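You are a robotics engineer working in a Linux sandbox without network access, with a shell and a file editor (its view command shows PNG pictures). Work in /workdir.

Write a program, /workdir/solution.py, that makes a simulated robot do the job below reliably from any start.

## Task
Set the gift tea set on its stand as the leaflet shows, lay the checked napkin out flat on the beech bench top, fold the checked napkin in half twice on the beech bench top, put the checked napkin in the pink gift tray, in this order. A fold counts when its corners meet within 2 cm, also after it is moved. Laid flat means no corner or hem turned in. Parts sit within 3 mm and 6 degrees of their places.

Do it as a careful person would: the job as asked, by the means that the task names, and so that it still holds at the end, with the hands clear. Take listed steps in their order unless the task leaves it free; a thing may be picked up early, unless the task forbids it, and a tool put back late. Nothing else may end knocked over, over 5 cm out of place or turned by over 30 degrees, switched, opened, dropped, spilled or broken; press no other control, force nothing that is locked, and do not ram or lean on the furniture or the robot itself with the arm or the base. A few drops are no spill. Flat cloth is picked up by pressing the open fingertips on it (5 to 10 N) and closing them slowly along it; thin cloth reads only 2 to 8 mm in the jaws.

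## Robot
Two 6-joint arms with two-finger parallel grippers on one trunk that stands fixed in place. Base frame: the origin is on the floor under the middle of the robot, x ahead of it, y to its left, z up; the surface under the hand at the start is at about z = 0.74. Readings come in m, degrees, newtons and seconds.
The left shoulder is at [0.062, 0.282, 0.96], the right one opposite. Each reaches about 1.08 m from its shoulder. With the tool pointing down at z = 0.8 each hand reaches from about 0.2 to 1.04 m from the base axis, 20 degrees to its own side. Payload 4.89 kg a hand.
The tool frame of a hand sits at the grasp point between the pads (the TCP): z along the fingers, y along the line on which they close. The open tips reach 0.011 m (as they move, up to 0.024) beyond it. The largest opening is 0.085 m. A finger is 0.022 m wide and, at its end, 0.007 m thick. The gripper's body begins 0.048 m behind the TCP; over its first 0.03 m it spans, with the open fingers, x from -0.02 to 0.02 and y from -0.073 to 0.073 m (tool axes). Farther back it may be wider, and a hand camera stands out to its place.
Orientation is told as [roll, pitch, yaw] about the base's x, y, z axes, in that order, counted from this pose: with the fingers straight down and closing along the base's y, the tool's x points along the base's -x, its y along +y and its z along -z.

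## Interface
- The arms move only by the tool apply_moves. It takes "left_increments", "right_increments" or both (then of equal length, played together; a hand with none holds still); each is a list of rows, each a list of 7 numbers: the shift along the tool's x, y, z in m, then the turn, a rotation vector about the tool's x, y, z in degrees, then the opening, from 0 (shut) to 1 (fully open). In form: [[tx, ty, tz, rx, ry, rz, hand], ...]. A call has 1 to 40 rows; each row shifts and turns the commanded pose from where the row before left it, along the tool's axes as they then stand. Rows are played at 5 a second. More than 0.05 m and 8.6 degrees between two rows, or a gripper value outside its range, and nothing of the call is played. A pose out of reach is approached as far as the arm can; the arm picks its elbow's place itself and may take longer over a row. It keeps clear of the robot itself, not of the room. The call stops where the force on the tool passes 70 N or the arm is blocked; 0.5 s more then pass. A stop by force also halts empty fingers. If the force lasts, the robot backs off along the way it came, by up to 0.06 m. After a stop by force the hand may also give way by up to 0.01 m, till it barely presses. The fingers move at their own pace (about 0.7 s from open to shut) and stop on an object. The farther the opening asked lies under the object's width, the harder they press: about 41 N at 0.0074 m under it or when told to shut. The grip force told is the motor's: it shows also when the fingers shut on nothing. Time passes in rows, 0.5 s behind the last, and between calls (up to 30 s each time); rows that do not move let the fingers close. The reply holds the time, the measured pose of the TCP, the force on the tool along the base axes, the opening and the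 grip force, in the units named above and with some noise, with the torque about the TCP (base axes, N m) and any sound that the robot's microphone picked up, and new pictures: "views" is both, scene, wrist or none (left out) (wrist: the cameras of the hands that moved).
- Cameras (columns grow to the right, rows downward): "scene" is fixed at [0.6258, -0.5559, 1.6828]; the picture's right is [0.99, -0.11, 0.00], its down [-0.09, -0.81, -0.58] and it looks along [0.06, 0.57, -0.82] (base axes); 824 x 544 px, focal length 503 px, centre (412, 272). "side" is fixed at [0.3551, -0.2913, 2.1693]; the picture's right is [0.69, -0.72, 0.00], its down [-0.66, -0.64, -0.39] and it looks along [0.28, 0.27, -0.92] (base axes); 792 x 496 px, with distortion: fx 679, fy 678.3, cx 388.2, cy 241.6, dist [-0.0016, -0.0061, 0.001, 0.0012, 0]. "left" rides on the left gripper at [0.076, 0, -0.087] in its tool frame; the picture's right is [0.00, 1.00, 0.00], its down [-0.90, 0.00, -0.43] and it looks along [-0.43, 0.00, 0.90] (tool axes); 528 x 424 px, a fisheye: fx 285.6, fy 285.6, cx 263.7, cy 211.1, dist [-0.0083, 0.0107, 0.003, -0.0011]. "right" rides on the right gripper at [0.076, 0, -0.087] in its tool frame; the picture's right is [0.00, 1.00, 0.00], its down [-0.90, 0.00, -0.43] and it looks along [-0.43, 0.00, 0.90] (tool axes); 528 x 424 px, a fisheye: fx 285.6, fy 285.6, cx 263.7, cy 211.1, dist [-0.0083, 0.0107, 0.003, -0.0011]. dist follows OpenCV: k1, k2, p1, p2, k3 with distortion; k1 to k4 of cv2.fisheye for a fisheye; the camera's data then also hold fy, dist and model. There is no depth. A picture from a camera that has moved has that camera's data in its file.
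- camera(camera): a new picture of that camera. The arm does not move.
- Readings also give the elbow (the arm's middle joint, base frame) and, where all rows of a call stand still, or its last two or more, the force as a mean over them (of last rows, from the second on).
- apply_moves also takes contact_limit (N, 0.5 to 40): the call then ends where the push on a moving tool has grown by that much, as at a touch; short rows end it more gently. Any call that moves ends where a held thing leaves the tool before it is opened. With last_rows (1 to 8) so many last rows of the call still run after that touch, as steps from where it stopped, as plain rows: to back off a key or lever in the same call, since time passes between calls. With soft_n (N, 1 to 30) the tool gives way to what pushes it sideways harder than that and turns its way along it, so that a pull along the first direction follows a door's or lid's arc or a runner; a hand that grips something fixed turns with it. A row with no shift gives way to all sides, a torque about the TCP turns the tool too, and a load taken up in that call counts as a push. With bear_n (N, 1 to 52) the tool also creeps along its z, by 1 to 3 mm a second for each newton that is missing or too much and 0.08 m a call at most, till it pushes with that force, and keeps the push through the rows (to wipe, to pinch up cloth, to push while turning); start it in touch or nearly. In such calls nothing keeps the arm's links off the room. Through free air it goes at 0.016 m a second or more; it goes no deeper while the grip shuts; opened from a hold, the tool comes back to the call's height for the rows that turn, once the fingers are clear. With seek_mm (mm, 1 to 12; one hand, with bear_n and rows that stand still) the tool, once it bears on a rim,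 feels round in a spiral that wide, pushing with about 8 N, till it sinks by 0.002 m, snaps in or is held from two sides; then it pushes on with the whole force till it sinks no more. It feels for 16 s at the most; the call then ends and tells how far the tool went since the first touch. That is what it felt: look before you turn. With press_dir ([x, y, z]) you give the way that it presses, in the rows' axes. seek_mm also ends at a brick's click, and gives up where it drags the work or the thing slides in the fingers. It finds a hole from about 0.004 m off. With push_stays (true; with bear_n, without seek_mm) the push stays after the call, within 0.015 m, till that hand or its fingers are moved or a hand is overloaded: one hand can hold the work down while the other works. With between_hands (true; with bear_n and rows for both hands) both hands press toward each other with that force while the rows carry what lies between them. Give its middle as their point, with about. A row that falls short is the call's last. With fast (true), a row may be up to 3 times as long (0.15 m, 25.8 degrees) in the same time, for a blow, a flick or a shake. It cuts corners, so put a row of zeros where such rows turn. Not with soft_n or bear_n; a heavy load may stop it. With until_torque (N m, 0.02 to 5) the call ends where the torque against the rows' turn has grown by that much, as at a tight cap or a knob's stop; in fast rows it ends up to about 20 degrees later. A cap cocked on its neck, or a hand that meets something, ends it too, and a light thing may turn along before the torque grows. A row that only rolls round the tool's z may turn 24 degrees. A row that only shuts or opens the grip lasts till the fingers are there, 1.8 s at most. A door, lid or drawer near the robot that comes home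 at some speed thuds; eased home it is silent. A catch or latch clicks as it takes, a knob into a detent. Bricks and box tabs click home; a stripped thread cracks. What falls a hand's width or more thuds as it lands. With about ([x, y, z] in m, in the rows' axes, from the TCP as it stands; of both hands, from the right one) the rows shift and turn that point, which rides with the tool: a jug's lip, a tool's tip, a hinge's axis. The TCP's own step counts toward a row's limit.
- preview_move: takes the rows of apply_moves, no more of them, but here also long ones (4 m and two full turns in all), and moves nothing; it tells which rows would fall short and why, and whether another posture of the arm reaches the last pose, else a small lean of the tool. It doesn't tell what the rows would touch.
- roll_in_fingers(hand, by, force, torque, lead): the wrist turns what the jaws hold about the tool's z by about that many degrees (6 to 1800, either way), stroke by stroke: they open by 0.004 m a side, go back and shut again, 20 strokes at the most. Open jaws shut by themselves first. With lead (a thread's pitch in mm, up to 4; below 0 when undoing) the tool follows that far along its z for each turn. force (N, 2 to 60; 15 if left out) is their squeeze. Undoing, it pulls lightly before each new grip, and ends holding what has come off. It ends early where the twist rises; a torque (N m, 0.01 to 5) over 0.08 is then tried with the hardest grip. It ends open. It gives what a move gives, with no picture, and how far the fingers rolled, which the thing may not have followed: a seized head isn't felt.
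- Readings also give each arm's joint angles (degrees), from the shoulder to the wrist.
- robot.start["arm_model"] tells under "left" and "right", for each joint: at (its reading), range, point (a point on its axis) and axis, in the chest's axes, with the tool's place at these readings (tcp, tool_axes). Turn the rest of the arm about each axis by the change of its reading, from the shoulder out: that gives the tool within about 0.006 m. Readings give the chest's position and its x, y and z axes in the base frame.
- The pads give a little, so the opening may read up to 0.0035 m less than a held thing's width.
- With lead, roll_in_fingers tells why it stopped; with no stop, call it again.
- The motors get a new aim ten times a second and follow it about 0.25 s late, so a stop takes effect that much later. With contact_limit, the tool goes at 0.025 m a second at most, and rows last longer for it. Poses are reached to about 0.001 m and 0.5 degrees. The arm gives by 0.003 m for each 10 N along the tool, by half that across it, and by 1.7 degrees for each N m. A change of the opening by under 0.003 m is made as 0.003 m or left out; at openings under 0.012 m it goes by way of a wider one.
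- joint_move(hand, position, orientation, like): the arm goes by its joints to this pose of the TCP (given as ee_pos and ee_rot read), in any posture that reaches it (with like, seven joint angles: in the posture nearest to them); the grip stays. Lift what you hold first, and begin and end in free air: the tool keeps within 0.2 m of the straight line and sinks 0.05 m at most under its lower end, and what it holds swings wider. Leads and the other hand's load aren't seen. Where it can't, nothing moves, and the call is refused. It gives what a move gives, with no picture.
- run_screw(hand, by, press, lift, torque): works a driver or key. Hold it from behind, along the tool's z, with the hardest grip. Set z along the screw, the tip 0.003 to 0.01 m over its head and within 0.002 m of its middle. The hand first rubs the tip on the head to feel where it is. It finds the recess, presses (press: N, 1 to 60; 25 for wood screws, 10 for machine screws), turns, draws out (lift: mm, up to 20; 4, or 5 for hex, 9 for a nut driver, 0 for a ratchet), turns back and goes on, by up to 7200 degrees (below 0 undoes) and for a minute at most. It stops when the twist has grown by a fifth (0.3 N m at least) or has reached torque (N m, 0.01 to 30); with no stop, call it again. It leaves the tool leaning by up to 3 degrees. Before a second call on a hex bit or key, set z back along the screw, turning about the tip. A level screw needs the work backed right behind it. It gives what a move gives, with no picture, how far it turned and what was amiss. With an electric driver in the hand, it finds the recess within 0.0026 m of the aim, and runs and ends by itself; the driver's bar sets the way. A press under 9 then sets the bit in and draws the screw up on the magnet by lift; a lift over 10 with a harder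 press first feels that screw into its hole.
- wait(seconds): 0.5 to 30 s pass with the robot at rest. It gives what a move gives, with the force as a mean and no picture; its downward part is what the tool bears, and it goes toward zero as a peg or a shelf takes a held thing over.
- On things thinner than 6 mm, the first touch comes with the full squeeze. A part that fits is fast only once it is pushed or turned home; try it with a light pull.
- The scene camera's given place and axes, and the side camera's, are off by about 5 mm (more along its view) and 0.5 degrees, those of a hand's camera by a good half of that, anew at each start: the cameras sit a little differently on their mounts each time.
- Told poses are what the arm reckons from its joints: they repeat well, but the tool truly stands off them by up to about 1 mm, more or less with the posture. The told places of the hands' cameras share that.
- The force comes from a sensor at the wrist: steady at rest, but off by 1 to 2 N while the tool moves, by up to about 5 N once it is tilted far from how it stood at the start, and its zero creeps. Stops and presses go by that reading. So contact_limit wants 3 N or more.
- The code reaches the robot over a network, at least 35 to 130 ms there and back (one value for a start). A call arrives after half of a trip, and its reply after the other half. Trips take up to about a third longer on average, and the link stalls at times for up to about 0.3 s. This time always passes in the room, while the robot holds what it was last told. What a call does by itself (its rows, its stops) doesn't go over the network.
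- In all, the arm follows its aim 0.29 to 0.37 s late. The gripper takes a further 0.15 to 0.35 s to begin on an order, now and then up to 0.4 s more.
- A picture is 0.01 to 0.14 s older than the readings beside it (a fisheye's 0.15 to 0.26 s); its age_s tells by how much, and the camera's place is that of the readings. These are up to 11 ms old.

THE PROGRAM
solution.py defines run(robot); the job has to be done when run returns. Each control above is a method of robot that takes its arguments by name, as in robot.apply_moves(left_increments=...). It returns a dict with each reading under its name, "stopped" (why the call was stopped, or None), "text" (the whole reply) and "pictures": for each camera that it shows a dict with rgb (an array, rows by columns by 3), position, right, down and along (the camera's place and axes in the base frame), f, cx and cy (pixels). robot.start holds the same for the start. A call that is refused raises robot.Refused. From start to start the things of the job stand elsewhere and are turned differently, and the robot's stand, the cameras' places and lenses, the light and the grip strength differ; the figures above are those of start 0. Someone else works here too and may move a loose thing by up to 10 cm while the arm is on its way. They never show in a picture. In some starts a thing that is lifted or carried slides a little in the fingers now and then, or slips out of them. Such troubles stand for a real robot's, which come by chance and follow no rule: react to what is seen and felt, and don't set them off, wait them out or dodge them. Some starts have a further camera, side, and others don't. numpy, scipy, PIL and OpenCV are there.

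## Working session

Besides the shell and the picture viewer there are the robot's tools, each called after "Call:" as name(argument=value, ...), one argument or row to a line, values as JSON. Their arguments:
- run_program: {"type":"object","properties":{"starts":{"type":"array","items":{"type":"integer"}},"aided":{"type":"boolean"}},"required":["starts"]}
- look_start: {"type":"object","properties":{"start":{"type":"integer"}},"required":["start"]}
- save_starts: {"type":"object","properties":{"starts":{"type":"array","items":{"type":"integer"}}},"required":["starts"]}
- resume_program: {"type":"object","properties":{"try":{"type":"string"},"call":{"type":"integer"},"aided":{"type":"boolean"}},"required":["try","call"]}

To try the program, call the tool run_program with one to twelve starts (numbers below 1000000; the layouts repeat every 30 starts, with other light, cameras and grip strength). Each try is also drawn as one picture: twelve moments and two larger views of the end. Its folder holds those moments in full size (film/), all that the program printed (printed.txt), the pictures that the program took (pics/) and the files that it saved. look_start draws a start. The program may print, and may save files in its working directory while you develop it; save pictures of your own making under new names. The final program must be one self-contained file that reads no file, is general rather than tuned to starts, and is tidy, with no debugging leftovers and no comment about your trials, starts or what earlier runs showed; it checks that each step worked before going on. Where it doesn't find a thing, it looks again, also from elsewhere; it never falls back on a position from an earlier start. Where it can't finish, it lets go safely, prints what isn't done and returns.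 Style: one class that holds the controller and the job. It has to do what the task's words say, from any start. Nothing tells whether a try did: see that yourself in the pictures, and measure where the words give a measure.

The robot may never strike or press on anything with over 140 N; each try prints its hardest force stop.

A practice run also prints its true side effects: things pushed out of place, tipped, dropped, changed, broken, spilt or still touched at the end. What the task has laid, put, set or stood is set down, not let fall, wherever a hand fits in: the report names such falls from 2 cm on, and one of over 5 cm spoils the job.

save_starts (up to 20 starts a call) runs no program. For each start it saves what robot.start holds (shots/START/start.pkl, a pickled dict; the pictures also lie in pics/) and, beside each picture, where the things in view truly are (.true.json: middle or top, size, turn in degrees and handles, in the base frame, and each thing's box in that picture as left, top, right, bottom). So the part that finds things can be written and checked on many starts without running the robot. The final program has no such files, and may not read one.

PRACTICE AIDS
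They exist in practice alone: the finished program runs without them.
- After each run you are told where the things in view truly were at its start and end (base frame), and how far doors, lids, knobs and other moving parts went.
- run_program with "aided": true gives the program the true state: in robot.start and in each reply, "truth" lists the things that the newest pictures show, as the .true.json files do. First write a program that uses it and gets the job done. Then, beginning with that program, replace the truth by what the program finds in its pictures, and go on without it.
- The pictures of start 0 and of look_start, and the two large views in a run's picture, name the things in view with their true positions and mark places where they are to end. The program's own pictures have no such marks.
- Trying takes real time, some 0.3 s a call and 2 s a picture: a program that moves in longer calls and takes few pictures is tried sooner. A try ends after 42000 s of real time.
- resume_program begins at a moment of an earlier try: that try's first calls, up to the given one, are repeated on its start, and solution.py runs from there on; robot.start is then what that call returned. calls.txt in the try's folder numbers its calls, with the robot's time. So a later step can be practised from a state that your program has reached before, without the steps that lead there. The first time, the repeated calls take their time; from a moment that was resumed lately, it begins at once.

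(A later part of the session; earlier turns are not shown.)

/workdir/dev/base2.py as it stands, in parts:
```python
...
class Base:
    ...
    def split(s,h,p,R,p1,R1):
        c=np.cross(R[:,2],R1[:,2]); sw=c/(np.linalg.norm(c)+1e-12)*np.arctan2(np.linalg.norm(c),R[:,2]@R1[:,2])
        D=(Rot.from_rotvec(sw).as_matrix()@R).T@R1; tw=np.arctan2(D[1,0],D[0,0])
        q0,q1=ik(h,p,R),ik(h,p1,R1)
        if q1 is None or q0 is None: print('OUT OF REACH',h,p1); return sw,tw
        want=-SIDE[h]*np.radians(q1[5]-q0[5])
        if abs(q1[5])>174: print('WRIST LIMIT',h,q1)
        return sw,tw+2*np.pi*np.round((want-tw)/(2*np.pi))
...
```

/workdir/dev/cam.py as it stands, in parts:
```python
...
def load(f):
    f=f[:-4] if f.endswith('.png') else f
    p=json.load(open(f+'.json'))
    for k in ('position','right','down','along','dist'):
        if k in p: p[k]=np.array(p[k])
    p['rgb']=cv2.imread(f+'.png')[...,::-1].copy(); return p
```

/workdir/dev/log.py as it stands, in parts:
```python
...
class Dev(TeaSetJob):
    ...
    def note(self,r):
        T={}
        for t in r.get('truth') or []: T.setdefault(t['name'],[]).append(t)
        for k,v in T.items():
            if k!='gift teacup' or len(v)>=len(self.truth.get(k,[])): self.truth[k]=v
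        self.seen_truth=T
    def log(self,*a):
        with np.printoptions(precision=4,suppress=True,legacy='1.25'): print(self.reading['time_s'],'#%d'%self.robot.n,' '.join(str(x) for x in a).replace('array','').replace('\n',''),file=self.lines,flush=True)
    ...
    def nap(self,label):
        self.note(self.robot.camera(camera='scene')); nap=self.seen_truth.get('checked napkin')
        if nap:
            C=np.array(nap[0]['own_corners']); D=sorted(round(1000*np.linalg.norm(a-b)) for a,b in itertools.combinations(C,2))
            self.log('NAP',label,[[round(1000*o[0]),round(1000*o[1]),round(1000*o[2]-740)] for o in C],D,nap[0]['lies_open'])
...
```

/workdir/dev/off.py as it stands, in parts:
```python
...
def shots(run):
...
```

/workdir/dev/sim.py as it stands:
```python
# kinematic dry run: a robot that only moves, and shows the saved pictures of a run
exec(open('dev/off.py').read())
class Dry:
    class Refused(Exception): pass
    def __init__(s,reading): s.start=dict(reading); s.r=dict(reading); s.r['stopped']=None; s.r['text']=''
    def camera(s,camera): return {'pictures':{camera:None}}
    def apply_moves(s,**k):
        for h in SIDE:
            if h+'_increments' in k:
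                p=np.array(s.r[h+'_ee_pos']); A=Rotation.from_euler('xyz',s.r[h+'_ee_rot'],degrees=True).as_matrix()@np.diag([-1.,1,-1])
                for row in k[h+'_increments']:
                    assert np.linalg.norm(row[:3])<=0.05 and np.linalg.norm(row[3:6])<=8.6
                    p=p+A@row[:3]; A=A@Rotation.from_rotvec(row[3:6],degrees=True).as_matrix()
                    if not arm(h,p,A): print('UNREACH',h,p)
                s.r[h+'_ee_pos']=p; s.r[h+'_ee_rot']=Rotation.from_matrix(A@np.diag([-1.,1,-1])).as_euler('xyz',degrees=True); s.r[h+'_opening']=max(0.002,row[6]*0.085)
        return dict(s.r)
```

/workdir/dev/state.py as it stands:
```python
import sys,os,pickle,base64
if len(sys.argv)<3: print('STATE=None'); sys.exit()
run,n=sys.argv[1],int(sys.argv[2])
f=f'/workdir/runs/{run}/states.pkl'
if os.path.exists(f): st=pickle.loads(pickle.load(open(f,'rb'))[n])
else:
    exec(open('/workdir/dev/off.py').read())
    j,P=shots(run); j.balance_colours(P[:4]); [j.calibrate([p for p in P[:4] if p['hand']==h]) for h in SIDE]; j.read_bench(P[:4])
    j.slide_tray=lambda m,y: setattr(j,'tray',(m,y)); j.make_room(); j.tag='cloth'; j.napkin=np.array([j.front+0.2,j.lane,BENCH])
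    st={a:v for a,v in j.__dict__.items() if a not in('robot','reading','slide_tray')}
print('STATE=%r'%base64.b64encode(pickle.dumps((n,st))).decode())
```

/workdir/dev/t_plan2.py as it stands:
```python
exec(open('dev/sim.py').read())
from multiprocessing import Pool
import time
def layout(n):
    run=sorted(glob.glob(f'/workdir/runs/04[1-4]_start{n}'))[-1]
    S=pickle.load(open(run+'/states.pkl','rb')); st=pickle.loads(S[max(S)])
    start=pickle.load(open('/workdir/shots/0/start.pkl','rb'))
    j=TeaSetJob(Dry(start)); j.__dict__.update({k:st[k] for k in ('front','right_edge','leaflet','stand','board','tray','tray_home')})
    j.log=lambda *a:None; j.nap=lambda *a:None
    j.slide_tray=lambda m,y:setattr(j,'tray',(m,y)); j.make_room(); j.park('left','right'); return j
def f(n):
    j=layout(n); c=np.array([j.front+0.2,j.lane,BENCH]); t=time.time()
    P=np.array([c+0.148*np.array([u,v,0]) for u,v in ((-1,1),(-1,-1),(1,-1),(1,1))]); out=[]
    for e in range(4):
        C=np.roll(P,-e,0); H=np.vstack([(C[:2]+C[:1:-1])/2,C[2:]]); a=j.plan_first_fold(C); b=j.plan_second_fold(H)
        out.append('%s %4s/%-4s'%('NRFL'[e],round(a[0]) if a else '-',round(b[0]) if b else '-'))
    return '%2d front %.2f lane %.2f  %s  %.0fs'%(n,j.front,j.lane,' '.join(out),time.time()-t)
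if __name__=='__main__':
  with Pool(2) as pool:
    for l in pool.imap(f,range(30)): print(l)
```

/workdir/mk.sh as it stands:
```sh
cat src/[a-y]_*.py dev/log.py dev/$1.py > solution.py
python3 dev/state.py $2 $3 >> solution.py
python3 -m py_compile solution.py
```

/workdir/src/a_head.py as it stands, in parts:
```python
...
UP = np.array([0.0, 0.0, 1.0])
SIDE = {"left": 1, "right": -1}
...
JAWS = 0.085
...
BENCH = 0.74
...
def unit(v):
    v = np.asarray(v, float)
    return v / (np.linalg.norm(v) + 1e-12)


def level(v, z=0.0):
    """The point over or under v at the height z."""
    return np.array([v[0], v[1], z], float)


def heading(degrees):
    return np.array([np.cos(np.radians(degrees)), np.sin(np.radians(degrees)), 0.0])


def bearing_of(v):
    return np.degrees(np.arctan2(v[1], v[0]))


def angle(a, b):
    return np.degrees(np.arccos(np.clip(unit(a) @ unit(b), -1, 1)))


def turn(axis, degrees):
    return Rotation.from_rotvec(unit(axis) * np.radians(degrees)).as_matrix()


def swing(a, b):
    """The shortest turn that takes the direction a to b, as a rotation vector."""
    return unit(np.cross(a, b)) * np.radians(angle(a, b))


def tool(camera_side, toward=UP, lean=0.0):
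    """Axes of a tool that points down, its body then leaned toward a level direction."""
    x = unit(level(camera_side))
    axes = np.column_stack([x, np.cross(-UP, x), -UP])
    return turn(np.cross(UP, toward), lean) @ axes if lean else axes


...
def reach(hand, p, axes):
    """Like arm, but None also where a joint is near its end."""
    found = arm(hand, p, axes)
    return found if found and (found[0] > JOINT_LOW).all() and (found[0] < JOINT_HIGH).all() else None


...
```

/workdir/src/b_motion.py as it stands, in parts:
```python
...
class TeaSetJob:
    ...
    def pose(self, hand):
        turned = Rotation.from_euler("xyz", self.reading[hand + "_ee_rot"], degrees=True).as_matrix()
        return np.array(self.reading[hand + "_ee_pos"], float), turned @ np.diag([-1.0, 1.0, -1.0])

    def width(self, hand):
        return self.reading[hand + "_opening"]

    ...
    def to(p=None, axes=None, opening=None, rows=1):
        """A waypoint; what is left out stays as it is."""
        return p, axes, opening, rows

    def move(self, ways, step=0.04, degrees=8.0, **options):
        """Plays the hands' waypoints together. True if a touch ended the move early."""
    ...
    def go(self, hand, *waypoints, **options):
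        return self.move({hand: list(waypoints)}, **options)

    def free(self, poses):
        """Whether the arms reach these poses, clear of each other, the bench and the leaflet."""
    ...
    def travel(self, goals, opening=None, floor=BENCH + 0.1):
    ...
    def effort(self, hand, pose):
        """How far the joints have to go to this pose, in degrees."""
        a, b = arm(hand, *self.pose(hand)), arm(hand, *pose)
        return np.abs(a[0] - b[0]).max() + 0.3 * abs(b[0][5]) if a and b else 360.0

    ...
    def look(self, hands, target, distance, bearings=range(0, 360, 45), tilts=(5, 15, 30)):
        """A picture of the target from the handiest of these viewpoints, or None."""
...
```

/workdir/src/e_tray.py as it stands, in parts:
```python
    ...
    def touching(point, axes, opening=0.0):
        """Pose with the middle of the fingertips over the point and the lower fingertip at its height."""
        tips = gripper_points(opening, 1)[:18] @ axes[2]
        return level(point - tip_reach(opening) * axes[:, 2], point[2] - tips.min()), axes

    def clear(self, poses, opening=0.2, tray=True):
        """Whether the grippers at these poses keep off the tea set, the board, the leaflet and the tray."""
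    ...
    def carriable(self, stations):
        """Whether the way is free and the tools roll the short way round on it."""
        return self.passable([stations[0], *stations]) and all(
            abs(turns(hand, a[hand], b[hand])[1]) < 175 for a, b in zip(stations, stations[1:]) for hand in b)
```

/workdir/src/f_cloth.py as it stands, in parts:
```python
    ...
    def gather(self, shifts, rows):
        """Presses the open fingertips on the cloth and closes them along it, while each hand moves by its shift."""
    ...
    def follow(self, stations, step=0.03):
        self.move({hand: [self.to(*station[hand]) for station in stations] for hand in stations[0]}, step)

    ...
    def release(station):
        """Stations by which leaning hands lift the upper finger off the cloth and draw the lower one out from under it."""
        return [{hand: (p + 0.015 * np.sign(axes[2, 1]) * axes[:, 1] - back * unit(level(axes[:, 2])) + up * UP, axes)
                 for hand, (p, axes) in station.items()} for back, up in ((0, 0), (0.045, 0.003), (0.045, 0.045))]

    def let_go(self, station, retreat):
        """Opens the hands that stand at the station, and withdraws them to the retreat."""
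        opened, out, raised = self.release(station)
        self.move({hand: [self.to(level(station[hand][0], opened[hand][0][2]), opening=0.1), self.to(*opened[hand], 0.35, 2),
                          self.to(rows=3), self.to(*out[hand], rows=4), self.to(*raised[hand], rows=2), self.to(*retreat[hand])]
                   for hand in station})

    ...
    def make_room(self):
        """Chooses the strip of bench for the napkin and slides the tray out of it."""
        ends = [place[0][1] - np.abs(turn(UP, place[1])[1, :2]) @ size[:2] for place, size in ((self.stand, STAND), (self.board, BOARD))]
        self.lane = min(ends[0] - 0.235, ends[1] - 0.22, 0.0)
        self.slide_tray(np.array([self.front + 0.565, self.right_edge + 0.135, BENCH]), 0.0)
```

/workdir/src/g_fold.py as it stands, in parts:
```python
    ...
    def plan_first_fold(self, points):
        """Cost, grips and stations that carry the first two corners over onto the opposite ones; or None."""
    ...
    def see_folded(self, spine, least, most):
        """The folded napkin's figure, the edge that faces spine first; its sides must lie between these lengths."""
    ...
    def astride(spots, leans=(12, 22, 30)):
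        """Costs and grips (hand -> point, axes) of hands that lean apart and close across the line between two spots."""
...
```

View /workdir/v/sc.png

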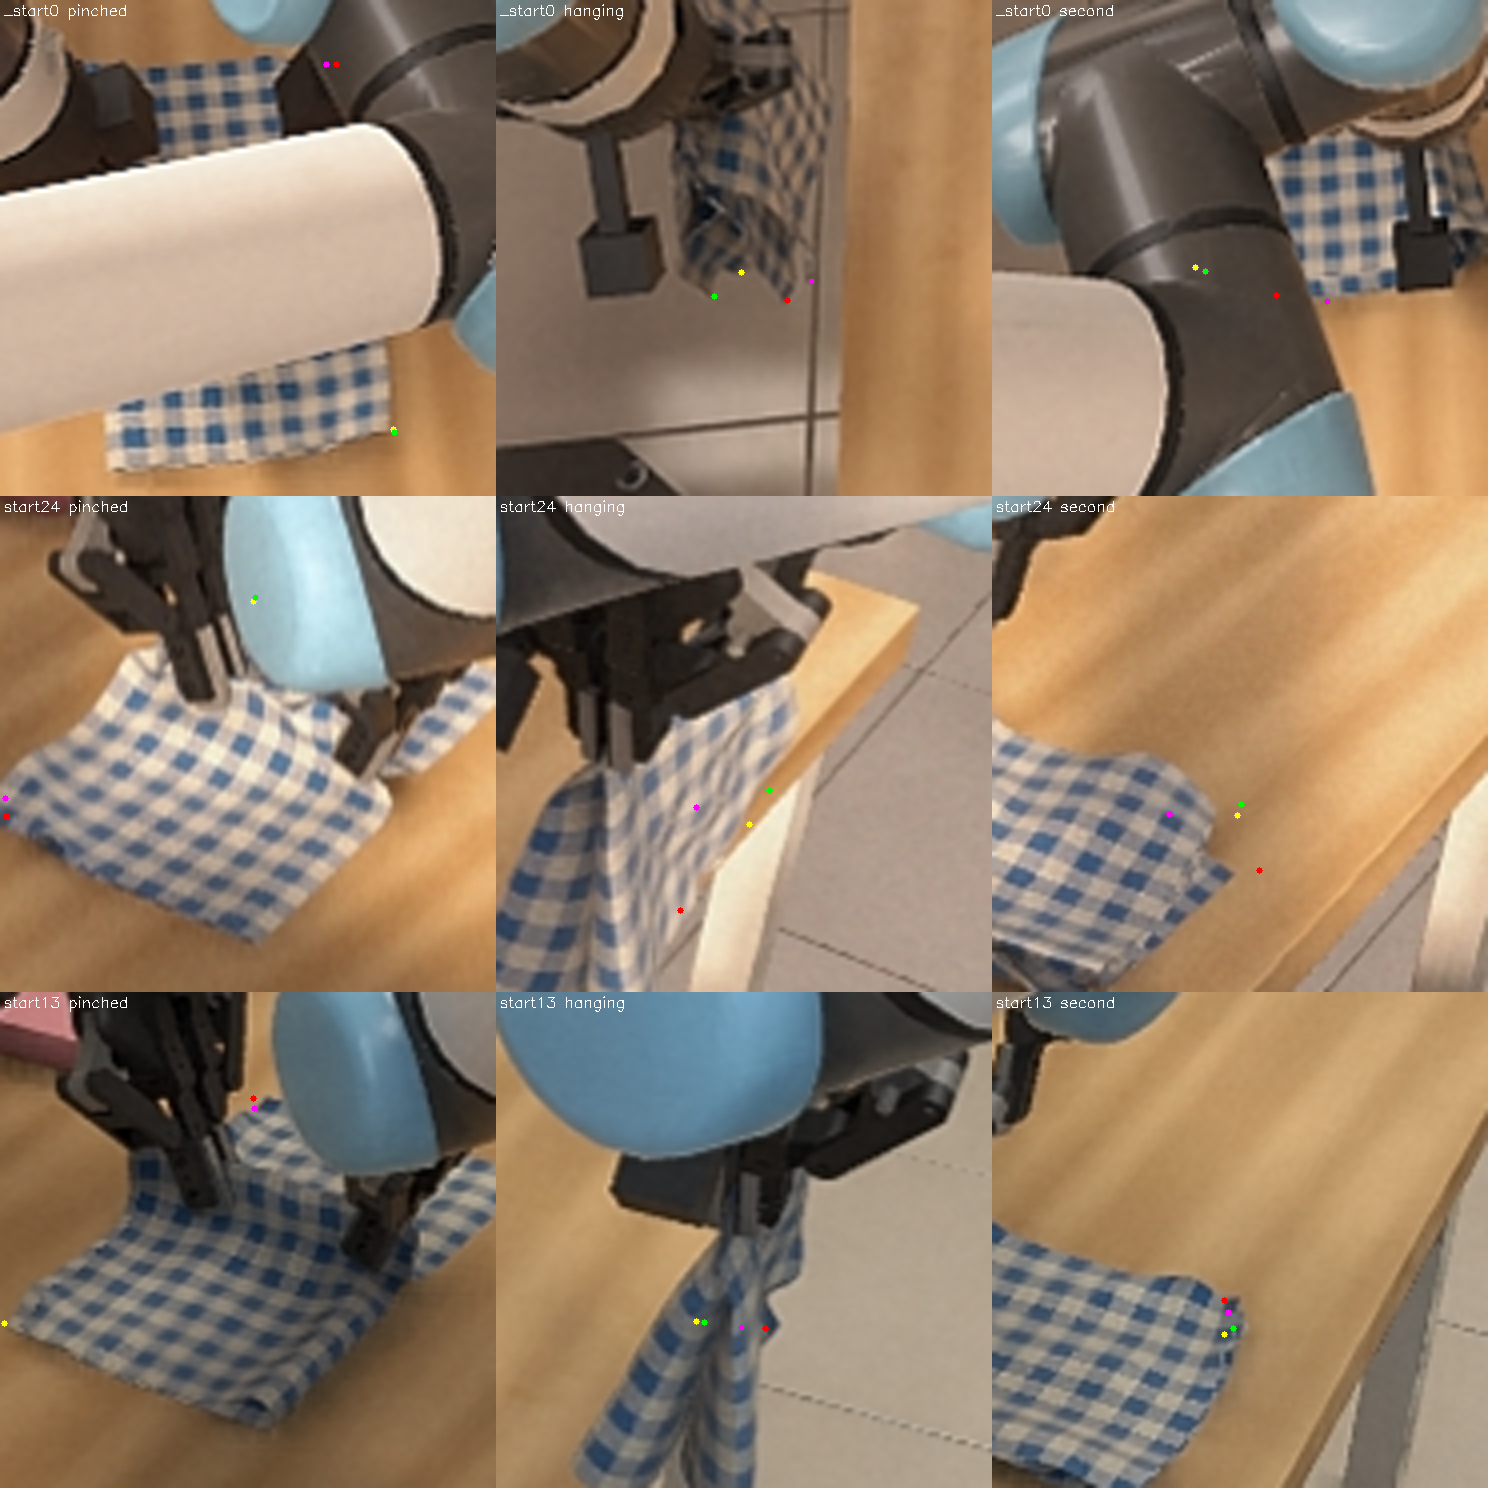

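```bash
cd /workdir && cp src/g_fold.py dev/g_fold_wipe.txt && cat > dev/x5.py <<'EOF'
class Dev(Dev):
    def rel(j,label,P):
        j.note(j.robot.camera(camera='scene')); nap=j.seen_truth.get('checked napkin')
        if not nap: return
        n=nap[0]; C=np.array(n['own_corners']); u=unit(P[2]-P[1]); v=unit(P[0]-P[1]); out=[]
        for k,o in enumerate(C):
            q=P[1] if np.linalg.norm(o-P[1])<np.linalg.norm(o-P[2]) else P[2]
            out.append('%s(%d,%d,%d)'%('AB'[q is not P[1] and not (q==P[1]).all()],1000*(o-q)@u,1000*(o-q)@v,1000*o[2]-740))
        D=sorted(round(1000*np.linalg.norm(a-b)) for a,b in itertools.combinations(C,2))
        j.log('REL',label,' '.join(out),[d for d in D if d<100],'top',round(1000*n['top_z']-740),[round(j.width(h)*1000,1) for h in SIDE])
    def plan2(j,P,V):
        # P[0] spine end, P[1] stack, moved onto P[3], P[2]
        t,g=V['t'],V['g']; opening=g/JAWS
        edges=[(P[0],P[1]),(P[3],P[2])]
        S,T=([a+V['m'][0]*unit(b-a),b-V['m'][1]*unit(b-a)] for a,b in edges)
        inward=unit(T[0]+T[1]-S[0]-S[1]); twist=Rotation.from_rotvec(swing(S[1]-S[0],T[1]-T[0])).as_matrix()
        best=[]
        for cost,grips in j.astride([s+(t+g)*inward for s in S],V.get('leans',(0,8,15,22,30))):
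            down={h:j.touching(level(p-g/2*inward,BENCH+0.005),A,opening) for h,(p,A) in grips.items()}
            if not (j.free(down) and j.clear(down,opening)): continue
            for lean in V.get('lean',(45,32,20)):
                st=[]
                for a in np.radians(np.linspace(0,180,9)[1:]):
                    s={}
                    for h,(p,A) in grips.items():
                        k=int(np.linalg.norm(p-S[1])<np.linalg.norm(p-S[0])); b=T[k]-(t+g+V['short'])*inward
                        f=min(a/2.7,1)
                        s[h]=j.touching(level(p+(b-p)*(1-np.cos(a))/2,BENCH+0.009+0.32*np.linalg.norm(b-p)*np.sin(a)),turn(np.cross(UP,inward),lean*f)@A)
                    st.append(s)
                way=[down,*st,*j.release(st[-1]),st[3]]
                if all(map(j.clear,way)) and j.carriable(way):
                    best.append((cost+(45-lean),lean,down,st,inward,[round(angle(A[:,2],-UP)) for _,A in grips.values()])); break
            if len(best)>3: break
        return min(best,key=lambda b:b[0],default=None)
    def fold2(j,P,V):
        cost,lean,down,st,inward,leans=j.plan2(P,V); j.log('REL plan',V,lean,leans)
        j.rel('before',P); op=V['g']/JAWS
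        j.travel({h:(p+0.03*UP,A) for h,(p,A) in down.items()},op,BENCH+0.07)
        j.move({h:[j.to(p,rows=3)] for h,(p,_) in down.items()},0.03)
        j.gather({h:0.35*V['g']*inward for h in SIDE},V.get('rows',4)); j.rel('pinched',P)
        j.follow(st[:4],0.02); j.rel('half',P); j.follow(st[4:],0.02); j.rel('landed',P)
        j.let_go(st[-1],st[3]); j.rel('released',P)
        j.napkin=(P[2]+P[3])/2-0.07*inward
        return inward
    def peek(j,c): j.look(['right','left'],c,0.24,tilts=(25,15,35))
def main(j):
    j.tag='cloth'; V=VARIANT
    P=j.see_folded(heading(180),(0.27,0.125),(0.33,0.17))['points']; P=np.roll(P,-1,0)
    inward=j.fold2(P,V); j.peek(j.napkin)
EOF
cat > dev/t_plan5.py <<'EOF'
exec(open('dev/t_plan2.py').read().split('def f(n)')[0])
Dev=TeaSetJob; exec(open('dev/x5.py').read()); TeaSetJob=Dev
def f(n):
    j=layout(n)
    if n==5: j.front=0.44; j.right_edge=-0.43; j.make_room()
    c=np.array([j.front+0.2,j.lane,BENCH]); t=time.time(); out=[]
    V=dict(t=0.016,g=0.03,m=(0.02,0.028),short=0.005)
    for yaw in (-5,5):
        P=np.array([c+0.148*turn(UP,yaw)@np.array([u,v,0]) for u,v in ((-1,1),(-1,-1),(1,-1),(1,1))])
        H=np.vstack([(P[:2]+P[:1:-1])/2,P[2:]])
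        for Q in (np.roll(H,-1,0),np.roll(H[::-1],-3,0)):
            b=j.plan2(Q,V); out.append((b[1],b[5]) if b else '-')
    return '%2d front %.2f lane %.2f  %s  %.0fs'%(n,j.front,j.lane,out,time.time()-t)
with Pool(2) as pool:
    for l in pool.imap(f,range(30)): print(l)
EOF
OMP_NUM_THREADS=1 python3 dev/t_plan5.py 2>&1 | cut -c1-160
```

```text
 0 front 0.44 lane -0.04  ['-', '-', (32, [30, 0]), '-']  4s
 1 front 0.44 lane -0.08  [(20, [30, 0]), '-', '-', '-']  4s
 2 front 0.29 lane -0.09  [(45, [22, 8]), (45, [22, 30]), (32, [22, 8]), (45, [22, 30])]  7s
 3 front 0.34 lane -0.05  [(32, [30, 0]), (45, [22, 30]), (32, [30, 0]), (45, [22, 30])]  8s
 4 front 0.39 lane -0.10  [(32, [30, 0]), (45, [22, 30]), (32, [30, 0]), (32, [30, 22])]  6s
 5 front 0.44 lane -0.04  ['-', '-', (32, [30, 0]), '-']  4s
 6 front 0.34 lane -0.11  [(20, [30, 0]), (45, [22, 30]), (32, [22, 8]), (45, [30, 22])]  6s
 7 front 0.44 lane 0.00  ['-', (20, [30, 0]), (20, [30, 0]), '-']  4s
 8 front 0.39 lane -0.06  [(20, [30, 0]), (45, [30, 22]), (32, [30, 0]), (45, [30, 22])]  6s
 9 front 0.34 lane -0.20  [(32, [30, 22]), (32, [30, 22]), (32, [22, 30]), (20, [22, 30])]  6s
10 front 0.34 lane -0.11  [(32, [30, 0]), (45, [22, 30]), (45, [30, 0]), (45, [30, 22])]  6s
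11 front 0.44 lane -0.01  ['-', '-', (20, [30, 0]), '-']  4s
12 front 0.44 lane -0.20  ['-', (20, [30, 22]), '-', '-']  3s
13 front 0.44 lane -0.06  ['-', '-', '-', '-']  4s
14 front 0.34 lane 0.00  [(32, [30, 22]), (45, [22, 30]), (32, [22, 30]), (45, [30, 22])]  7s
15 front 0.34 lane -0.09  [(32, [22, 8]), (45, [22, 30]), (32, [22, 8]), (45, [30, 22])]  6s
16 front 0.29 lane -0.01  [(20, [15, 15]), (32, [30, 0]), (32, [22, 8]), (45, [22, 30])]  5s
17 front 0.44 lane 0.00  ['-', (20, [30, 0]), (20, [30, 0]), '-']  4s
18 front 0.39 lane -0.09  [(32, [30, 0]), (45, [22, 30]), (45, [30, 0]), (45, [30, 22])]  5s
19 front 0.29 lane -0.18  [(32, [30, 0]), (20, [22, 30]), (32, [30, 0]), (32, [30, 22])]  6s
20 front 0.34 lane -0.10  [(45, [30, 0]), (45, [22, 30]), (45, [30, 0]), (45, [30, 22])]  5s
21 front 0.44 lane -0.04  ['-', '-', (32, [30, 0]), '-']  4s
22 front 0.29 lane -0.14  [(32, [30, 0]), (20, [22, 30]), (45, [22, 8]), (32, [22, 30])]  6s
23 front 0.39 lane -0.14  ['-', (45, [30, 22]), '-', (32, [30, 22])]  5s
24 front 0.44 lane -0.03  ['-', '-', (20, [30, 0]), '-']  4s
25 front 0.39 lane -0.02  [(20, [30, 0]), (45, [30, 22]), (20, [30, 0]), '-']  5s
26 front 0.39 lane -0.09  [(32, [30, 0]), (45, [22, 30]), (32, [30, 0]), (45, [30, 22])]  6s
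27 front 0.29 lane -0.16  [(32, [30, 0]), (20, [22, 30]), (32, [22, 8]), (32, [22, 30])]  6s
28 front 0.34 lane -0.14  [(32, [30, 0]), (45, [30, 22]), (32, [30, 0]), (32, [30, 22])]  6s
29 front 0.34 lane -0.07  [(20, [15, 15]), (45, [22, 30]), (20, [15, 15]), (45, [22, 30])]  6s
```

```bash
cd /workdir && cat > dev/v.sh <<'EOF'
# usage: sh dev/v.sh xN RUN CALL 'variant'
sh mk.sh $1 $2 $3; echo "VARIANT=$4" >> solution.py; python3 -m py_compile solution.py
EOF
sh dev/v.sh x5 046_start19 96 "dict(t=0.016,g=0.03,m=(0.02,0.028),short=0.005)"; sed -n '94,99p' runs/046_start19/calls.txt | cut -c1-120
```

```text
94 214.6 s apply_moves
95 216.1 s apply_moves
96 216.2 s camera
97 220.1 s apply_moves
98 223.2 s apply_moves
99 223.3 s camera
```

Call:
resume_program(
  try="046_start19",
  call=96,
  aided=true,
)

```text
start 19: the program ran to its end; ended at 265 s after 19 calls; force stops 0; side effects: ts tray was pushed out of place; picture: runs/047_start19/film.png
truly, at the start (base frame, m): tea set stand middle [0.37, 0.16, 0.747], turned -87.0 degrees; gift teapot middle [0.672, 0.07, 0.756], turned 71.0 degrees; coiled teapot lid middle [0.602, 0.143, 0.759], turned -90.0 degrees; gift teacup middle [0.601, 0.212, 0.764], turned -160.0 degrees; gift teacup middle [0.533, 0.206, 0.764], turned -1.0 degrees; gift teacup middle [0.651, 0.316, 0.758], turned -141.0 degrees; gift teacup middle [0.534, 0.142, 0.764], turned -44.0 degrees; checked napkin middle [0.527, -0.059, 0.76], its own corners [[0.471, -0.066, 0.741], [0.57, -0.075, 0.741], [0.639, -0.041, 0.741], [0.446, 0.038, 0.741]], 28% lying open; beech bench top top [0.68, 0.095, 0.74], turned -90.0 degrees; tray top [0.482, -0.384, 0.744], turned -82.0 degrees; board of tea things middle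 [0.57, 0.195, 0.746], turned -90.0 degrees; tea set leaflet middle [0.872, 0.0, 0.873], turned -104.0 degrees; pink gift tray middle [0.482, -0.384, 0.751], turned -82.0 degrees
truly, at the end (base frame, m): tea set stand middle [0.37, 0.16, 0.747], turned -87.0 degrees; gift teapot middle [0.673, 0.072, 0.756], turned 81.0 degrees; coiled teapot lid middle [0.602, 0.143, 0.759], turned -90.0 degrees; gift teacup middle [0.601, 0.212, 0.764], turned -160.0 degrees; gift teacup middle [0.533, 0.206, 0.764], turned -1.0 degrees; gift teacup middle [0.651, 0.316, 0.758], turned -141.0 degrees; gift teacup middle [0.534, 0.142, 0.764], turned -44.0 degrees; checked napkin middle [0.562, -0.105, 0.744], its own corners [[0.619, -0.031, 0.742], [0.627, -0.092, 0.753], [0.63, -0.093, 0.753], [0.62, -0.033, 0.741]], 27% lying open; beech bench top top [0.68, 0.095, 0.74], turned -90.0 degrees; tray top [0.853, -0.393, 0.744], turned -90.0 degrees; board of tea things middle [0.57, 0.195, 0.746], turned -90.0 degrees; tea set leaflet middle [0.872, 0.0, 0.873], turned -104.0 degrees; pink gift tray middle [0.853, -0.393, 0.751], turned -90.0 degrees
```

```bash
cd /workdir; cat > dev/rl.sh <<'EOF'
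grep -E "REL|Trace|TROUBLE" runs/$1*/log.txt | cut -d' ' -f2- | sed 's/ REL//' | cut -c1-${2:-150}
EOF
sh dev/rl.sh 047; cat > dev/t_last.py <<'EOF'
# last hand pictures of runs, side by side (centre crops, enlarged)
import sys,glob,cv2,numpy as np
n=int(sys.argv[1]); ims=[]
for run in sys.argv[2:]:
    F=sorted([f for f in glob.glob(f'/workdir/runs/{run}*/pics/*.png') if 'left' in f or 'right' in f],key=lambda f:int(f.split('/')[-1].split('_')[0]))[-n:]
    for f in F:
        im=cv2.imread(f)[20:290,120:410]; im=cv2.resize(im,None,fx=1.7,fy=1.7,interpolation=cv2.INTER_CUBIC); cv2.putText(im,run,(3,15),0,0.5,(255,255,255)); ims.append(im)
while len(ims)%3 and len(ims)>3: ims.append(0*ims[0])
cv2.imwrite('/workdir/v/sc.png',np.vstack([np.hstack(ims[i:i+3]) for i in range(0,len(ims),3)]))
EOF
python3 dev/t_last.py 1 047
```

```text
#99 plan {'t': 0.016, 'g': 0.03, 'm': (0.02, 0.028), 'short': 0.005} 32 [30, 0]
#100 before B(-4,7,1) A(7,6,2) A(7,7,1) B(-6,7,1) [1, 2] top 12 [22.8, 85.2]
#105 pinched B(-6,14,1) A(24,7,4) A(27,5,3) B(-7,13,1) [1, 3] top 27 [6.0, 2.0]
#107 half B(-5,14,1) A(125,5,70) A(131,5,60) B(-7,13,1) [2, 12] top 88 [6.0, 2.0]
#109 landed B(-5,14,1) B(-68,8,14) B(-66,6,7) B(-7,13,1) [2, 8, 60, 62, 63, 65] top 25 [6.0, 2.0]
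#111 released B(-5,14,2) B(-66,8,13) B(-67,5,13) B(-7,13,1) [2, 3, 61, 62, 62, 64] top 23 [30.0, 30.0]
```

View /workdir/v/sc.png

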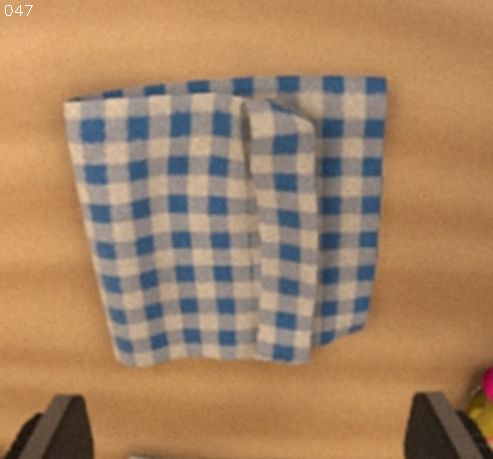

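```bash
cd /workdir && python3 - <<'EOF'
s=open('dev/x5.py').read()
s=s.replace('''    def peek(j,c)''','''    def splay(j,edge,out,V):
        """edge: point on the target edge; inner finger stays, outer sweeps"""
        ways=[]; w=V.get('w',0.07); base=edge-V.get('base',0.08)*out
        for hand,side in itertools.product(SIDE,(1,-1)):
            A=tool(side*np.cross(UP,out),-out,V.get('tilt',2))
            poses=[j.touching(level(base+o/2*out,BENCH+0.006),A,o/JAWS) for o in np.linspace(0.004,w,8)]
            if all(reach(hand,*p) for p in poses): ways.append((j.effort(hand,poses[0]),hand,poses))
        _,hand,poses=min(ways,key=lambda w:w[0]); ops=np.linspace(0.004,w,8)/JAWS
        j.travel({hand:(poses[0][0]+0.03*UP,poses[0][1])},ops[0]+0.02,BENCH+0.05)
        j.go(hand,j.to(*poses[0],rows=3)); j.go(hand,j.to(rows=5),bear_n=V.get('force',4)); d=j.pose(hand)[0]-poses[0][0]
        j.go(hand,*(j.to(p+d,opening=o,rows=V.get('srows',1)) for (p,_),o in zip(poses[1:],ops[1:])),j.to(rows=2),bear_n=V.get('force',4))
        j.go(hand,j.to(j.pose(hand)[0]+0.04*UP,rows=4))
    def peek(j,c)''')
s=s.replace('''inward=j.fold2(P,V); j.peek(j.napkin)''','''inward=j.fold2(P,V); line=unit(P[3]-P[2])
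    for v in V.get('at',(0.018,0.125)):
        j.splay(P[2]+v*line,inward,V); j.rel('splayed',P); j.peek(j.napkin)''')
open('dev/x5.py','w').write(s)
EOF
sh dev/v.sh x5 046_start19 96 "dict(t=0.014,g=0.026,m=(0.02,0.028),short=0.005,base=0.072,w=0.066)"
```

```text
(no output)
```

Call:
resume_program(
  try="046_start19",
  call=96,
  aided=true,
)

```text
start 19: the program ran to its end; ended at 284 s after 33 calls; force stops 0; side effects: ts tray was pushed out of place; picture: runs/048_start19/film.png
truly, at the start (base frame, m): tea set stand middle [0.37, 0.16, 0.747], turned -87.0 degrees; gift teapot middle [0.672, 0.07, 0.756], turned 71.0 degrees; coiled teapot lid middle [0.602, 0.143, 0.759], turned -90.0 degrees; gift teacup middle [0.601, 0.212, 0.764], turned -160.0 degrees; gift teacup middle [0.533, 0.206, 0.764], turned -1.0 degrees; gift teacup middle [0.651, 0.316, 0.758], turned -141.0 degrees; gift teacup middle [0.534, 0.142, 0.764], turned -44.0 degrees; checked napkin middle [0.527, -0.059, 0.76], its own corners [[0.471, -0.066, 0.741], [0.57, -0.075, 0.741], [0.639, -0.041, 0.741], [0.446, 0.038, 0.741]], 28% lying open; beech bench top top [0.68, 0.095, 0.74], turned -90.0 degrees; tray top [0.482, -0.384, 0.744], turned -82.0 degrees; board of tea things middle [0.57, 0.195, 0.746], turned -90.0 degrees; tea set leaflet middle [0.872, 0.0, 0.873], turned -104.0 degrees; pink gift tray middle [0.482, -0.384, 0.751], turned -82.0 degrees
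truly, at the end (base frame, m): tea set stand middle [0.37, 0.16, 0.747], turned -87.0 degrees; gift teapot middle [0.673, 0.072, 0.756], turned 81.0 degrees; coiled teapot lid middle [0.602, 0.143, 0.759], turned -90.0 degrees; gift teacup middle [0.601, 0.212, 0.764], turned -160.0 degrees; gift teacup middle [0.533, 0.206, 0.764], turned -1.0 degrees; gift teacup middle [0.651, 0.316, 0.758], turned -141.0 degrees; gift teacup middle [0.534, 0.142, 0.764], turned -44.0 degrees; checked napkin middle [0.576, -0.139, 0.744], its own corners [[0.622, -0.023, 0.741], [0.652, -0.073, 0.741], [0.643, -0.312, 0.741], [0.622, -0.025, 0.741]], 43% lying open; beech bench top top [0.68, 0.095, 0.74], turned -90.0 degrees; tray top [0.853, -0.393, 0.744], turned -90.0 degrees; board of tea things middle [0.57, 0.195, 0.746], turned -90.0 degrees; tea set leaflet middle [0.872, 0.0, 0.873], turned -104.0 degrees; pink gift tray middle [0.853, -0.393, 0.751], turned -90.0 degrees
```

```bash
cd /workdir; sh dev/rl.sh 048; python3 dev/t_last.py 2 048
```

```text
#99 plan {'t': 0.014, 'g': 0.026, 'm': (0.02, 0.028), 'short': 0.005, 'base': 0.072, 'w': 0.066} 32 [30, 0]
#100 before B(-4,7,1) A(8,6,2) A(8,7,1) B(-6,7,1) [1, 2] top 12 [22.8, 85.2]
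#105 pinched B(-1,9,1) A(31,3,2) A(16,-1,2) B(-3,9,1) [2, 16] top 23 [1.2, 0.8]
#107 half B(0,9,1) A(131,6,72) A(8,-3,1) B(-2,9,1) [2] top 84 [1.2, 0.8]
#109 landed B(0,9,2) B(-61,11,19) A(8,-3,1) B(-2,9,1) [3, 62, 64] top 30 [1.2, 0.8]
#111 released B(0,9,1) B(-49,-11,1) A(8,-3,1) B(-2,9,1) [3, 51, 54] top 28 [30.4, 29.6]
#119 splayed B(2,11,1) B(-48,-17,1) A(6,-2,1) B(0,10,1) [2, 56, 58] top 28 [30.4, 66.8]
#127 splayed B(2,11,1) B(-48,-17,1) A(6,-3,1) B(0,11,1) [2, 57, 58] top 27 [30.4, 65.6]
```

View /workdir/v/sc.png

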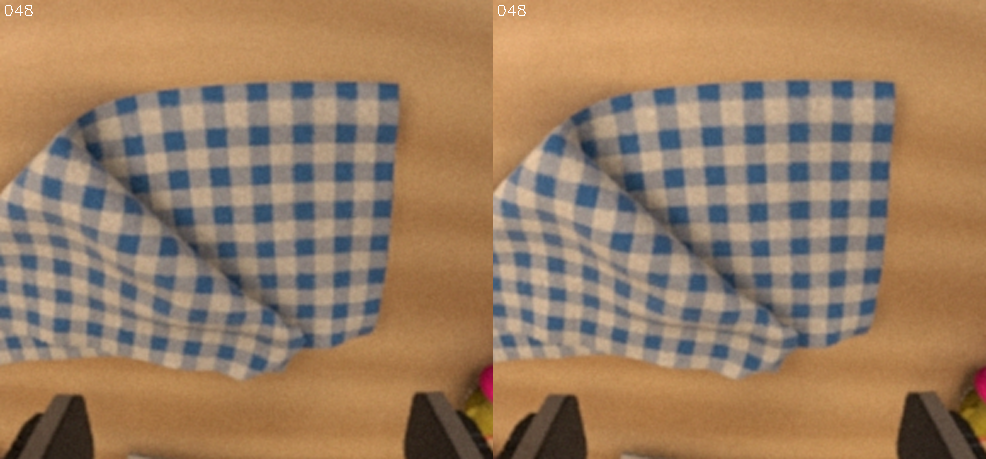

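```bash
cd /workdir && sh dev/v.sh x5 046_start19 96 "dict(t=0.016,g=0.04,m=(0.02,0.028),short=0.005,base=0.092,w=0.08,rows=5)"
```

```text
(no output)
```

Call:
resume_program(
  try="046_start19",
  call=96,
  aided=true,
)

```text
start 19: the program ran to its end; ended at 285 s after 33 calls; force stops 0; side effects: ts tray was pushed out of place; picture: runs/049_start19/film.png
truly, at the start (base frame, m): tea set stand middle [0.37, 0.16, 0.747], turned -87.0 degrees; gift teapot middle [0.672, 0.07, 0.756], turned 71.0 degrees; coiled teapot lid middle [0.602, 0.143, 0.759], turned -90.0 degrees; gift teacup middle [0.601, 0.212, 0.764], turned -160.0 degrees; gift teacup middle [0.533, 0.206, 0.764], turned -1.0 degrees; gift teacup middle [0.651, 0.316, 0.758], turned -141.0 degrees; gift teacup middle [0.534, 0.142, 0.764], turned -44.0 degrees; checked napkin middle [0.527, -0.059, 0.76], its own corners [[0.471, -0.066, 0.741], [0.57, -0.075, 0.741], [0.639, -0.041, 0.741], [0.446, 0.038, 0.741]], 28% lying open; beech bench top top [0.68, 0.095, 0.74], turned -90.0 degrees; tray top [0.482, -0.384, 0.744], turned -82.0 degrees; board of tea things middle [0.57, 0.195, 0.746], turned -90.0 degrees; tea set leaflet middle [0.872, 0.0, 0.873], turned -104.0 degrees; pink gift tray middle [0.482, -0.384, 0.751], turned -82.0 degrees
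truly, at the end (base frame, m): tea set stand middle [0.37, 0.16, 0.747], turned -87.0 degrees; gift teapot middle [0.673, 0.072, 0.756], turned 81.0 degrees; coiled teapot lid middle [0.602, 0.143, 0.759], turned -90.0 degrees; gift teacup middle [0.601, 0.212, 0.764], turned -160.0 degrees; gift teacup middle [0.533, 0.206, 0.764], turned -1.0 degrees; gift teacup middle [0.651, 0.316, 0.758], turned -141.0 degrees; gift teacup middle [0.534, 0.142, 0.764], turned -44.0 degrees; checked napkin middle [0.556, -0.082, 0.743], its own corners [[0.625, -0.018, 0.743], [0.631, -0.022, 0.751], [0.628, -0.023, 0.754], [0.625, -0.02, 0.741]], 26% lying open; beech bench top top [0.68, 0.095, 0.74], turned -90.0 degrees; tray top [0.853, -0.393, 0.744], turned -90.0 degrees; board of tea things middle [0.57, 0.195, 0.746], turned -90.0 degrees; tea set leaflet middle [0.872, 0.0, 0.873], turned -104.0 degrees; pink gift tray middle [0.853, -0.393, 0.751], turned -90.0 degrees
```

```bash
cd /workdir; sh dev/rl.sh 049; python3 dev/t_last.py 2 049
```

```text
#99 plan {'t': 0.016, 'g': 0.04, 'm': (0.02, 0.028), 'short': 0.005, 'base': 0.092, 'w': 0.08, 'rows': 5} 32 [30, 0]
#100 before B(-4,7,1) A(7,6,2) A(7,7,1) B(-6,7,1) [1, 2] top 12 [22.8, 85.2]
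#105 pinched B(-4,11,1) A(33,5,4) A(35,4,1) B(-6,10,1) [2, 4] top 33 [5.2, 3.6]
#107 half B(-4,11,1) A(128,3,60) A(132,4,53) B(-6,10,1) [2, 8] top 85 [4.8, 3.6]
#109 landed B(-4,11,1) B(-77,5,9) B(-77,5,6) B(-6,10,1) [2, 3, 72, 72, 74, 74] top 27 [4.8, 3.6]
#111 released B(-4,11,1) B(-77,3,10) B(-78,3,9) B(-6,10,1) [1, 2, 72, 73, 74, 75] top 17 [29.6, 30.0]
#119 splayed B(3,11,3) B(-4,0,10) B(-10,-2,13) B(2,11,1) [2, 7, 16, 17, 23, 23] top 18 [29.6, 80.0]
#127 splayed B(7,7,3) B(3,1,11) B(2,4,14) B(5,7,1) [3, 4, 11, 12, 12, 14] top 18 [29.6, 80.4]
```

View /workdir/v/sc.png

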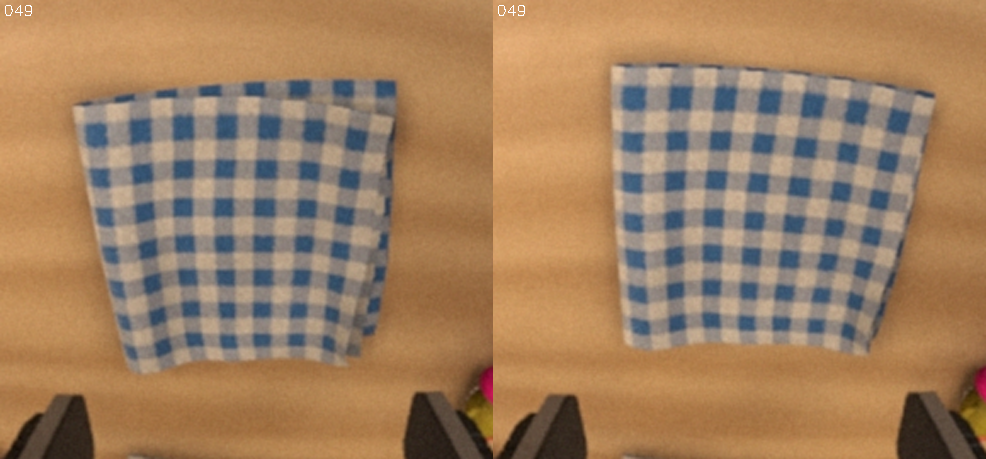

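```bash
cd /workdir && cat > dev/t_plan5.py <<'EOF'
exec(open('dev/t_plan2.py').read().split('def f(n)')[0])
Dev=TeaSetJob; exec(open('dev/x5.py').read()); TeaSetJob=Dev
def f(n):
    j=layout(n)
    if n==5: j.front=0.44; j.right_edge=-0.43; j.make_room()
    c=np.array([j.front+0.195,j.lane,BENCH]); t=time.time(); out=[]
    V=dict(t=0.016,g=0.04,m=(0.02,0.028),short=0.005,leans=(0,10,20,30))
    P=np.array([c+0.148*np.array([u,v,0]) for u,v in ((-1,1),(-1,-1),(1,-1),(1,1))])
    for e in range(4):
        C=np.roll(P,-e,0); H=np.vstack([(C[:2]+C[:1:-1])/2,C[2:]]); a=j.plan_first_fold(C); o='%s%3s'%('NRFL'[e],round(a[0]) if a else '-')
        for Q in (np.roll(H,-1,0),np.roll(H[::-1],-3,0)):
            b=j.plan2(Q,V) if a else None; d=unit(Q[3]-Q[0]); o+=' %s%-8s'%('NRFL'[int(round(bearing_of(d)/90))%4].lower(),'%d:%d,%d'%(b[1],*b[5]) if b else '-')
        out.append(o)
    return '%2d %.2f %5.2f | %s'%(n,j.front,j.lane,' | '.join(out))
with Pool(2) as pool:
    for l in pool.imap(f,range(30)): print(l)
EOF
OMP_NUM_THREADS=1 python3 dev/t_plan5.py 2>&1 | sort -k2,3 | cut -c1-160
```

```text
16 0.29 -0.01 | N  0 r32:30,0  l45:20,30 | R 56 f45:30,0  n45:30,0  | F121 l32:30,0  r32:30,0  | L 56 n45:10,20 f45:30,0 
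 2 0.29 -0.09 | N  0 r32:30,0  l45:20,30 | R 15 f45:10,20 n45:10,20 | F 95 l-        r45:0,30  | L 80 n45:10,20 f-       
22 0.29 -0.14 | N  0 r45:30,0  l45:30,20 | R  0 f-        n45:10,20 | F 80 l-        r45:20,30 | L115 n45:20,10 f-       
27 0.29 -0.16 | N  0 r32:20,10 l45:30,20 | R 15 f-        n45:30,0  | F 80 l-        r45:20,30 | L115 n45:20,10 f-       
19 0.29 -0.18 | N 15 r32:30,0  l32:20,30 | R 15 f-        n45:30,0  | F 95 l-        r32:20,30 | L  - n-        f-       
14 0.34  0.00 | N  0 r45:20,30 l45:20,30 | R 50 f45:20,10 n45:10,20 | F100 l32:20,10 r32:20,10 | L 50 n45:10,20 f45:20,10
 3 0.34 -0.05 | N  0 r32:30,0  l45:20,30 | R 26 f45:30,0  n45:30,0  | F 76 l20:20,10 r32:10,20 | L 56 n45:20,10 f45:30,0 
29 0.34 -0.07 | N  0 r32:30,0  l45:20,30 | R 15 f45:30,0  n45:30,0  | F 71 l20:20,10 r32:10,20 | L 80 n45:20,10 f32:30,0 
15 0.34 -0.09 | N  0 r32:30,0  l45:20,30 | R  0 f45:20,30 n45:30,0  | F 56 l20:20,30 r32:0,30  | L 80 n45:20,10 f20:30,0 
20 0.34 -0.10 | N  0 r45:30,0  l45:20,30 | R  0 f45:10,20 n45:10,20 | F 56 l20:20,30 r45:0,30  | L 80 n45:20,10 f20:30,0 
 6 0.34 -0.11 | N  0 r32:30,0  l45:30,20 | R  0 f20:30,0  n45:20,30 | F 56 l20:30,20 r32:10,20 | L 80 n45:20,10 f20:30,0 
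10 0.34 -0.11 | N  0 r45:30,0  l45:30,20 | R  0 f45:20,10 n45:10,20 | F 56 l20:30,20 r32:10,20 | L 80 n45:20,10 f20:30,0 
28 0.34 -0.14 | N  0 r32:30,0  l45:30,20 | R 26 f20:30,0  n45:20,30 | F 56 l-        r32:10,20 | L 91 n32:10,20 f-       
 9 0.34 -0.20 | N  0 r32:20,30 l32:30,20 | R 26 f-        n45:20,30 | F 30 l-        r32:20,10 | L  - n-        f-       
25 0.39 -0.02 | N  0 r20:30,0  l45:30,20 | R 30 f45:20,10 n45:20,30 | F 41 l32:10,20 r32:10,20 | L 41 n45:20,10 f45:10,20
 8 0.39 -0.06 | N  0 r20:30,0  l45:30,20 | R 15 f45:30,0  n45:20,30 | F 30 l45:20,30 r32:10,20 | L 65 n32:10,20 f45:20,10
18 0.39 -0.09 | N  0 r32:30,0  l45:30,20 | R 65 f45:10,20 n45:10,20 | F 30 l45:30,20 r45:0,30  | L 65 n45:30,0  f32:20,10
26 0.39 -0.09 | N  0 r32:30,0  l45:30,20 | R 65 f45:30,0  n45:20,30 | F 30 l45:30,20 r45:20,30 | L 65 n32:20,10 f32:20,10
 4 0.39 -0.10 | N  0 r32:30,0  l45:30,20 | R 65 f45:20,10 n45:20,30 | F 30 l45:30,20 r45:20,30 | L 65 n45:30,0  f32:20,10
23 0.39 -0.14 | N  0 r-        l32:30,20 | R 50 f45:10,20 n45:10,20 | F 30 l20:20,30 r45:0,30  | L106 n32:20,10 f20:10,20
 7 0.44  0.00 | N  0 r-        l-        | R 30 f45:10,20 n32:20,10 | F  0 l45:20,30 r45:20,30 | L 30 n32:20,10 f45:10,20
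17 0.44  0.00 | N  0 r-        l-        | R 30 f45:10,20 n32:20,10 | F  0 l45:20,30 r45:20,30 | L 30 n32:20,10 f45:10,20
11 0.44 -0.01 | N  0 r-        l-        | R 45 f45:30,0  n45:30,30 | F  0 l45:20,30 r45:20,30 | L 30 n32:20,10 f45:10,20
24 0.44 -0.03 | N  0 r-        l-        | R  - f-        n-        | F  0 l45:20,30 r32:10,20 | L 41 n32:20,10 f45:10,20
 0 0.44 -0.04 | N  0 r20:30,0  l-        | R  - f-        n-        | F  0 l45:20,30 r32:10,20 | L 56 n32:20,10 f45:10,20
 5 0.44 -0.04 | N  0 r20:30,0  l-        | R  - f-        n-        | F  0 l45:20,30 r32:10,20 | L 56 n32:20,10 f45:10,20
21 0.44 -0.04 | N  0 r20:30,0  l-        | R  - f-        n-        | F  0 l45:20,30 r32:10,20 | L 56 n32:20,10 f45:10,20
13 0.44 -0.06 | N  0 r20:30,0  l-        | R  - f-        n-        | F  0 l45:20,30 r32:10,20 | L 56 n32:20,10 f45:10,20
 1 0.44 -0.08 | N  0 r-        l45:30,20 | R  - f-        n-        | F 15 l45:20,30 r45:20,30 | L 56 n32:30,0  f45:10,20
12 0.44 -0.20 | N 15 r-        l20:30,20 | R 50 f45:20,10 n32:20,30 | F 15 l32:20,30 r45:20,30 | L106 n20:30,0  f32:10,20
```

```bash
cd /workdir && cat > dev/t_top.py <<'EOF'
import pickle,glob,numpy as np,re,sys
for d in sorted(sum((glob.glob(f'/workdir/runs/{r}_start*') for r in sys.argv[1:]),[]),key=lambda d:(int(d.split('start')[1]),d)):
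    S=pickle.load(open(d+'/shots.pkl','rb')); o=[]
    for s in S:
        n=s['truth'].get('checked napkin')
        if n and 'see_folded' in s['by'] and n[0]['lies_open']>0.4:
            C=np.array(n[0]['own_corners']); v=C.mean(0)-n[0]['centre']
            o.append('%s top %d'%('NRFL'[int(round(np.degrees(np.arctan2(v[1],v[0]))/90))%4],1000*n[0]['top_z']-740))
    if o: print(d.split('/')[-1],o)
EOF
python3 dev/t_top.py 045 046
```

```text
045_start0 ['F top 18', 'F top 12']
046_start0 ['N top 14', 'N top 13']
045_start2 ['N top 22', 'N top 11']
046_start2 ['N top 26', 'N top 13']
046_start5 ['N top 15', 'N top 14']
045_start7 ['F top 26', 'F top 25', 'N top 16', 'N top 16']
046_start7 ['N top 17', 'N top 16']
045_start9 ['N top 13', 'N top 9']
046_start9 ['N top 15', 'N top 15']
045_start12 ['N top 13', 'N top 12']
046_start12 ['N top 17', 'N top 12']
045_start13 ['F top 25', 'F top 26']
046_start13 ['N top 19', 'N top 15']
045_start16 ['N top 16', 'N top 15']
046_start16 ['N top 22', 'N top 9']
045_start19 ['N top 16', 'N top 16']
046_start19 ['N top 14', 'N top 12']
045_start22 ['N top 17', 'N top 11']
046_start22 ['N top 13', 'N top 14']
045_start24 ['N top 17', 'N top 14']
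046_start24 ['N top 17', 'N top 11']
045_start28 ['N top 18', 'N top 16']
```

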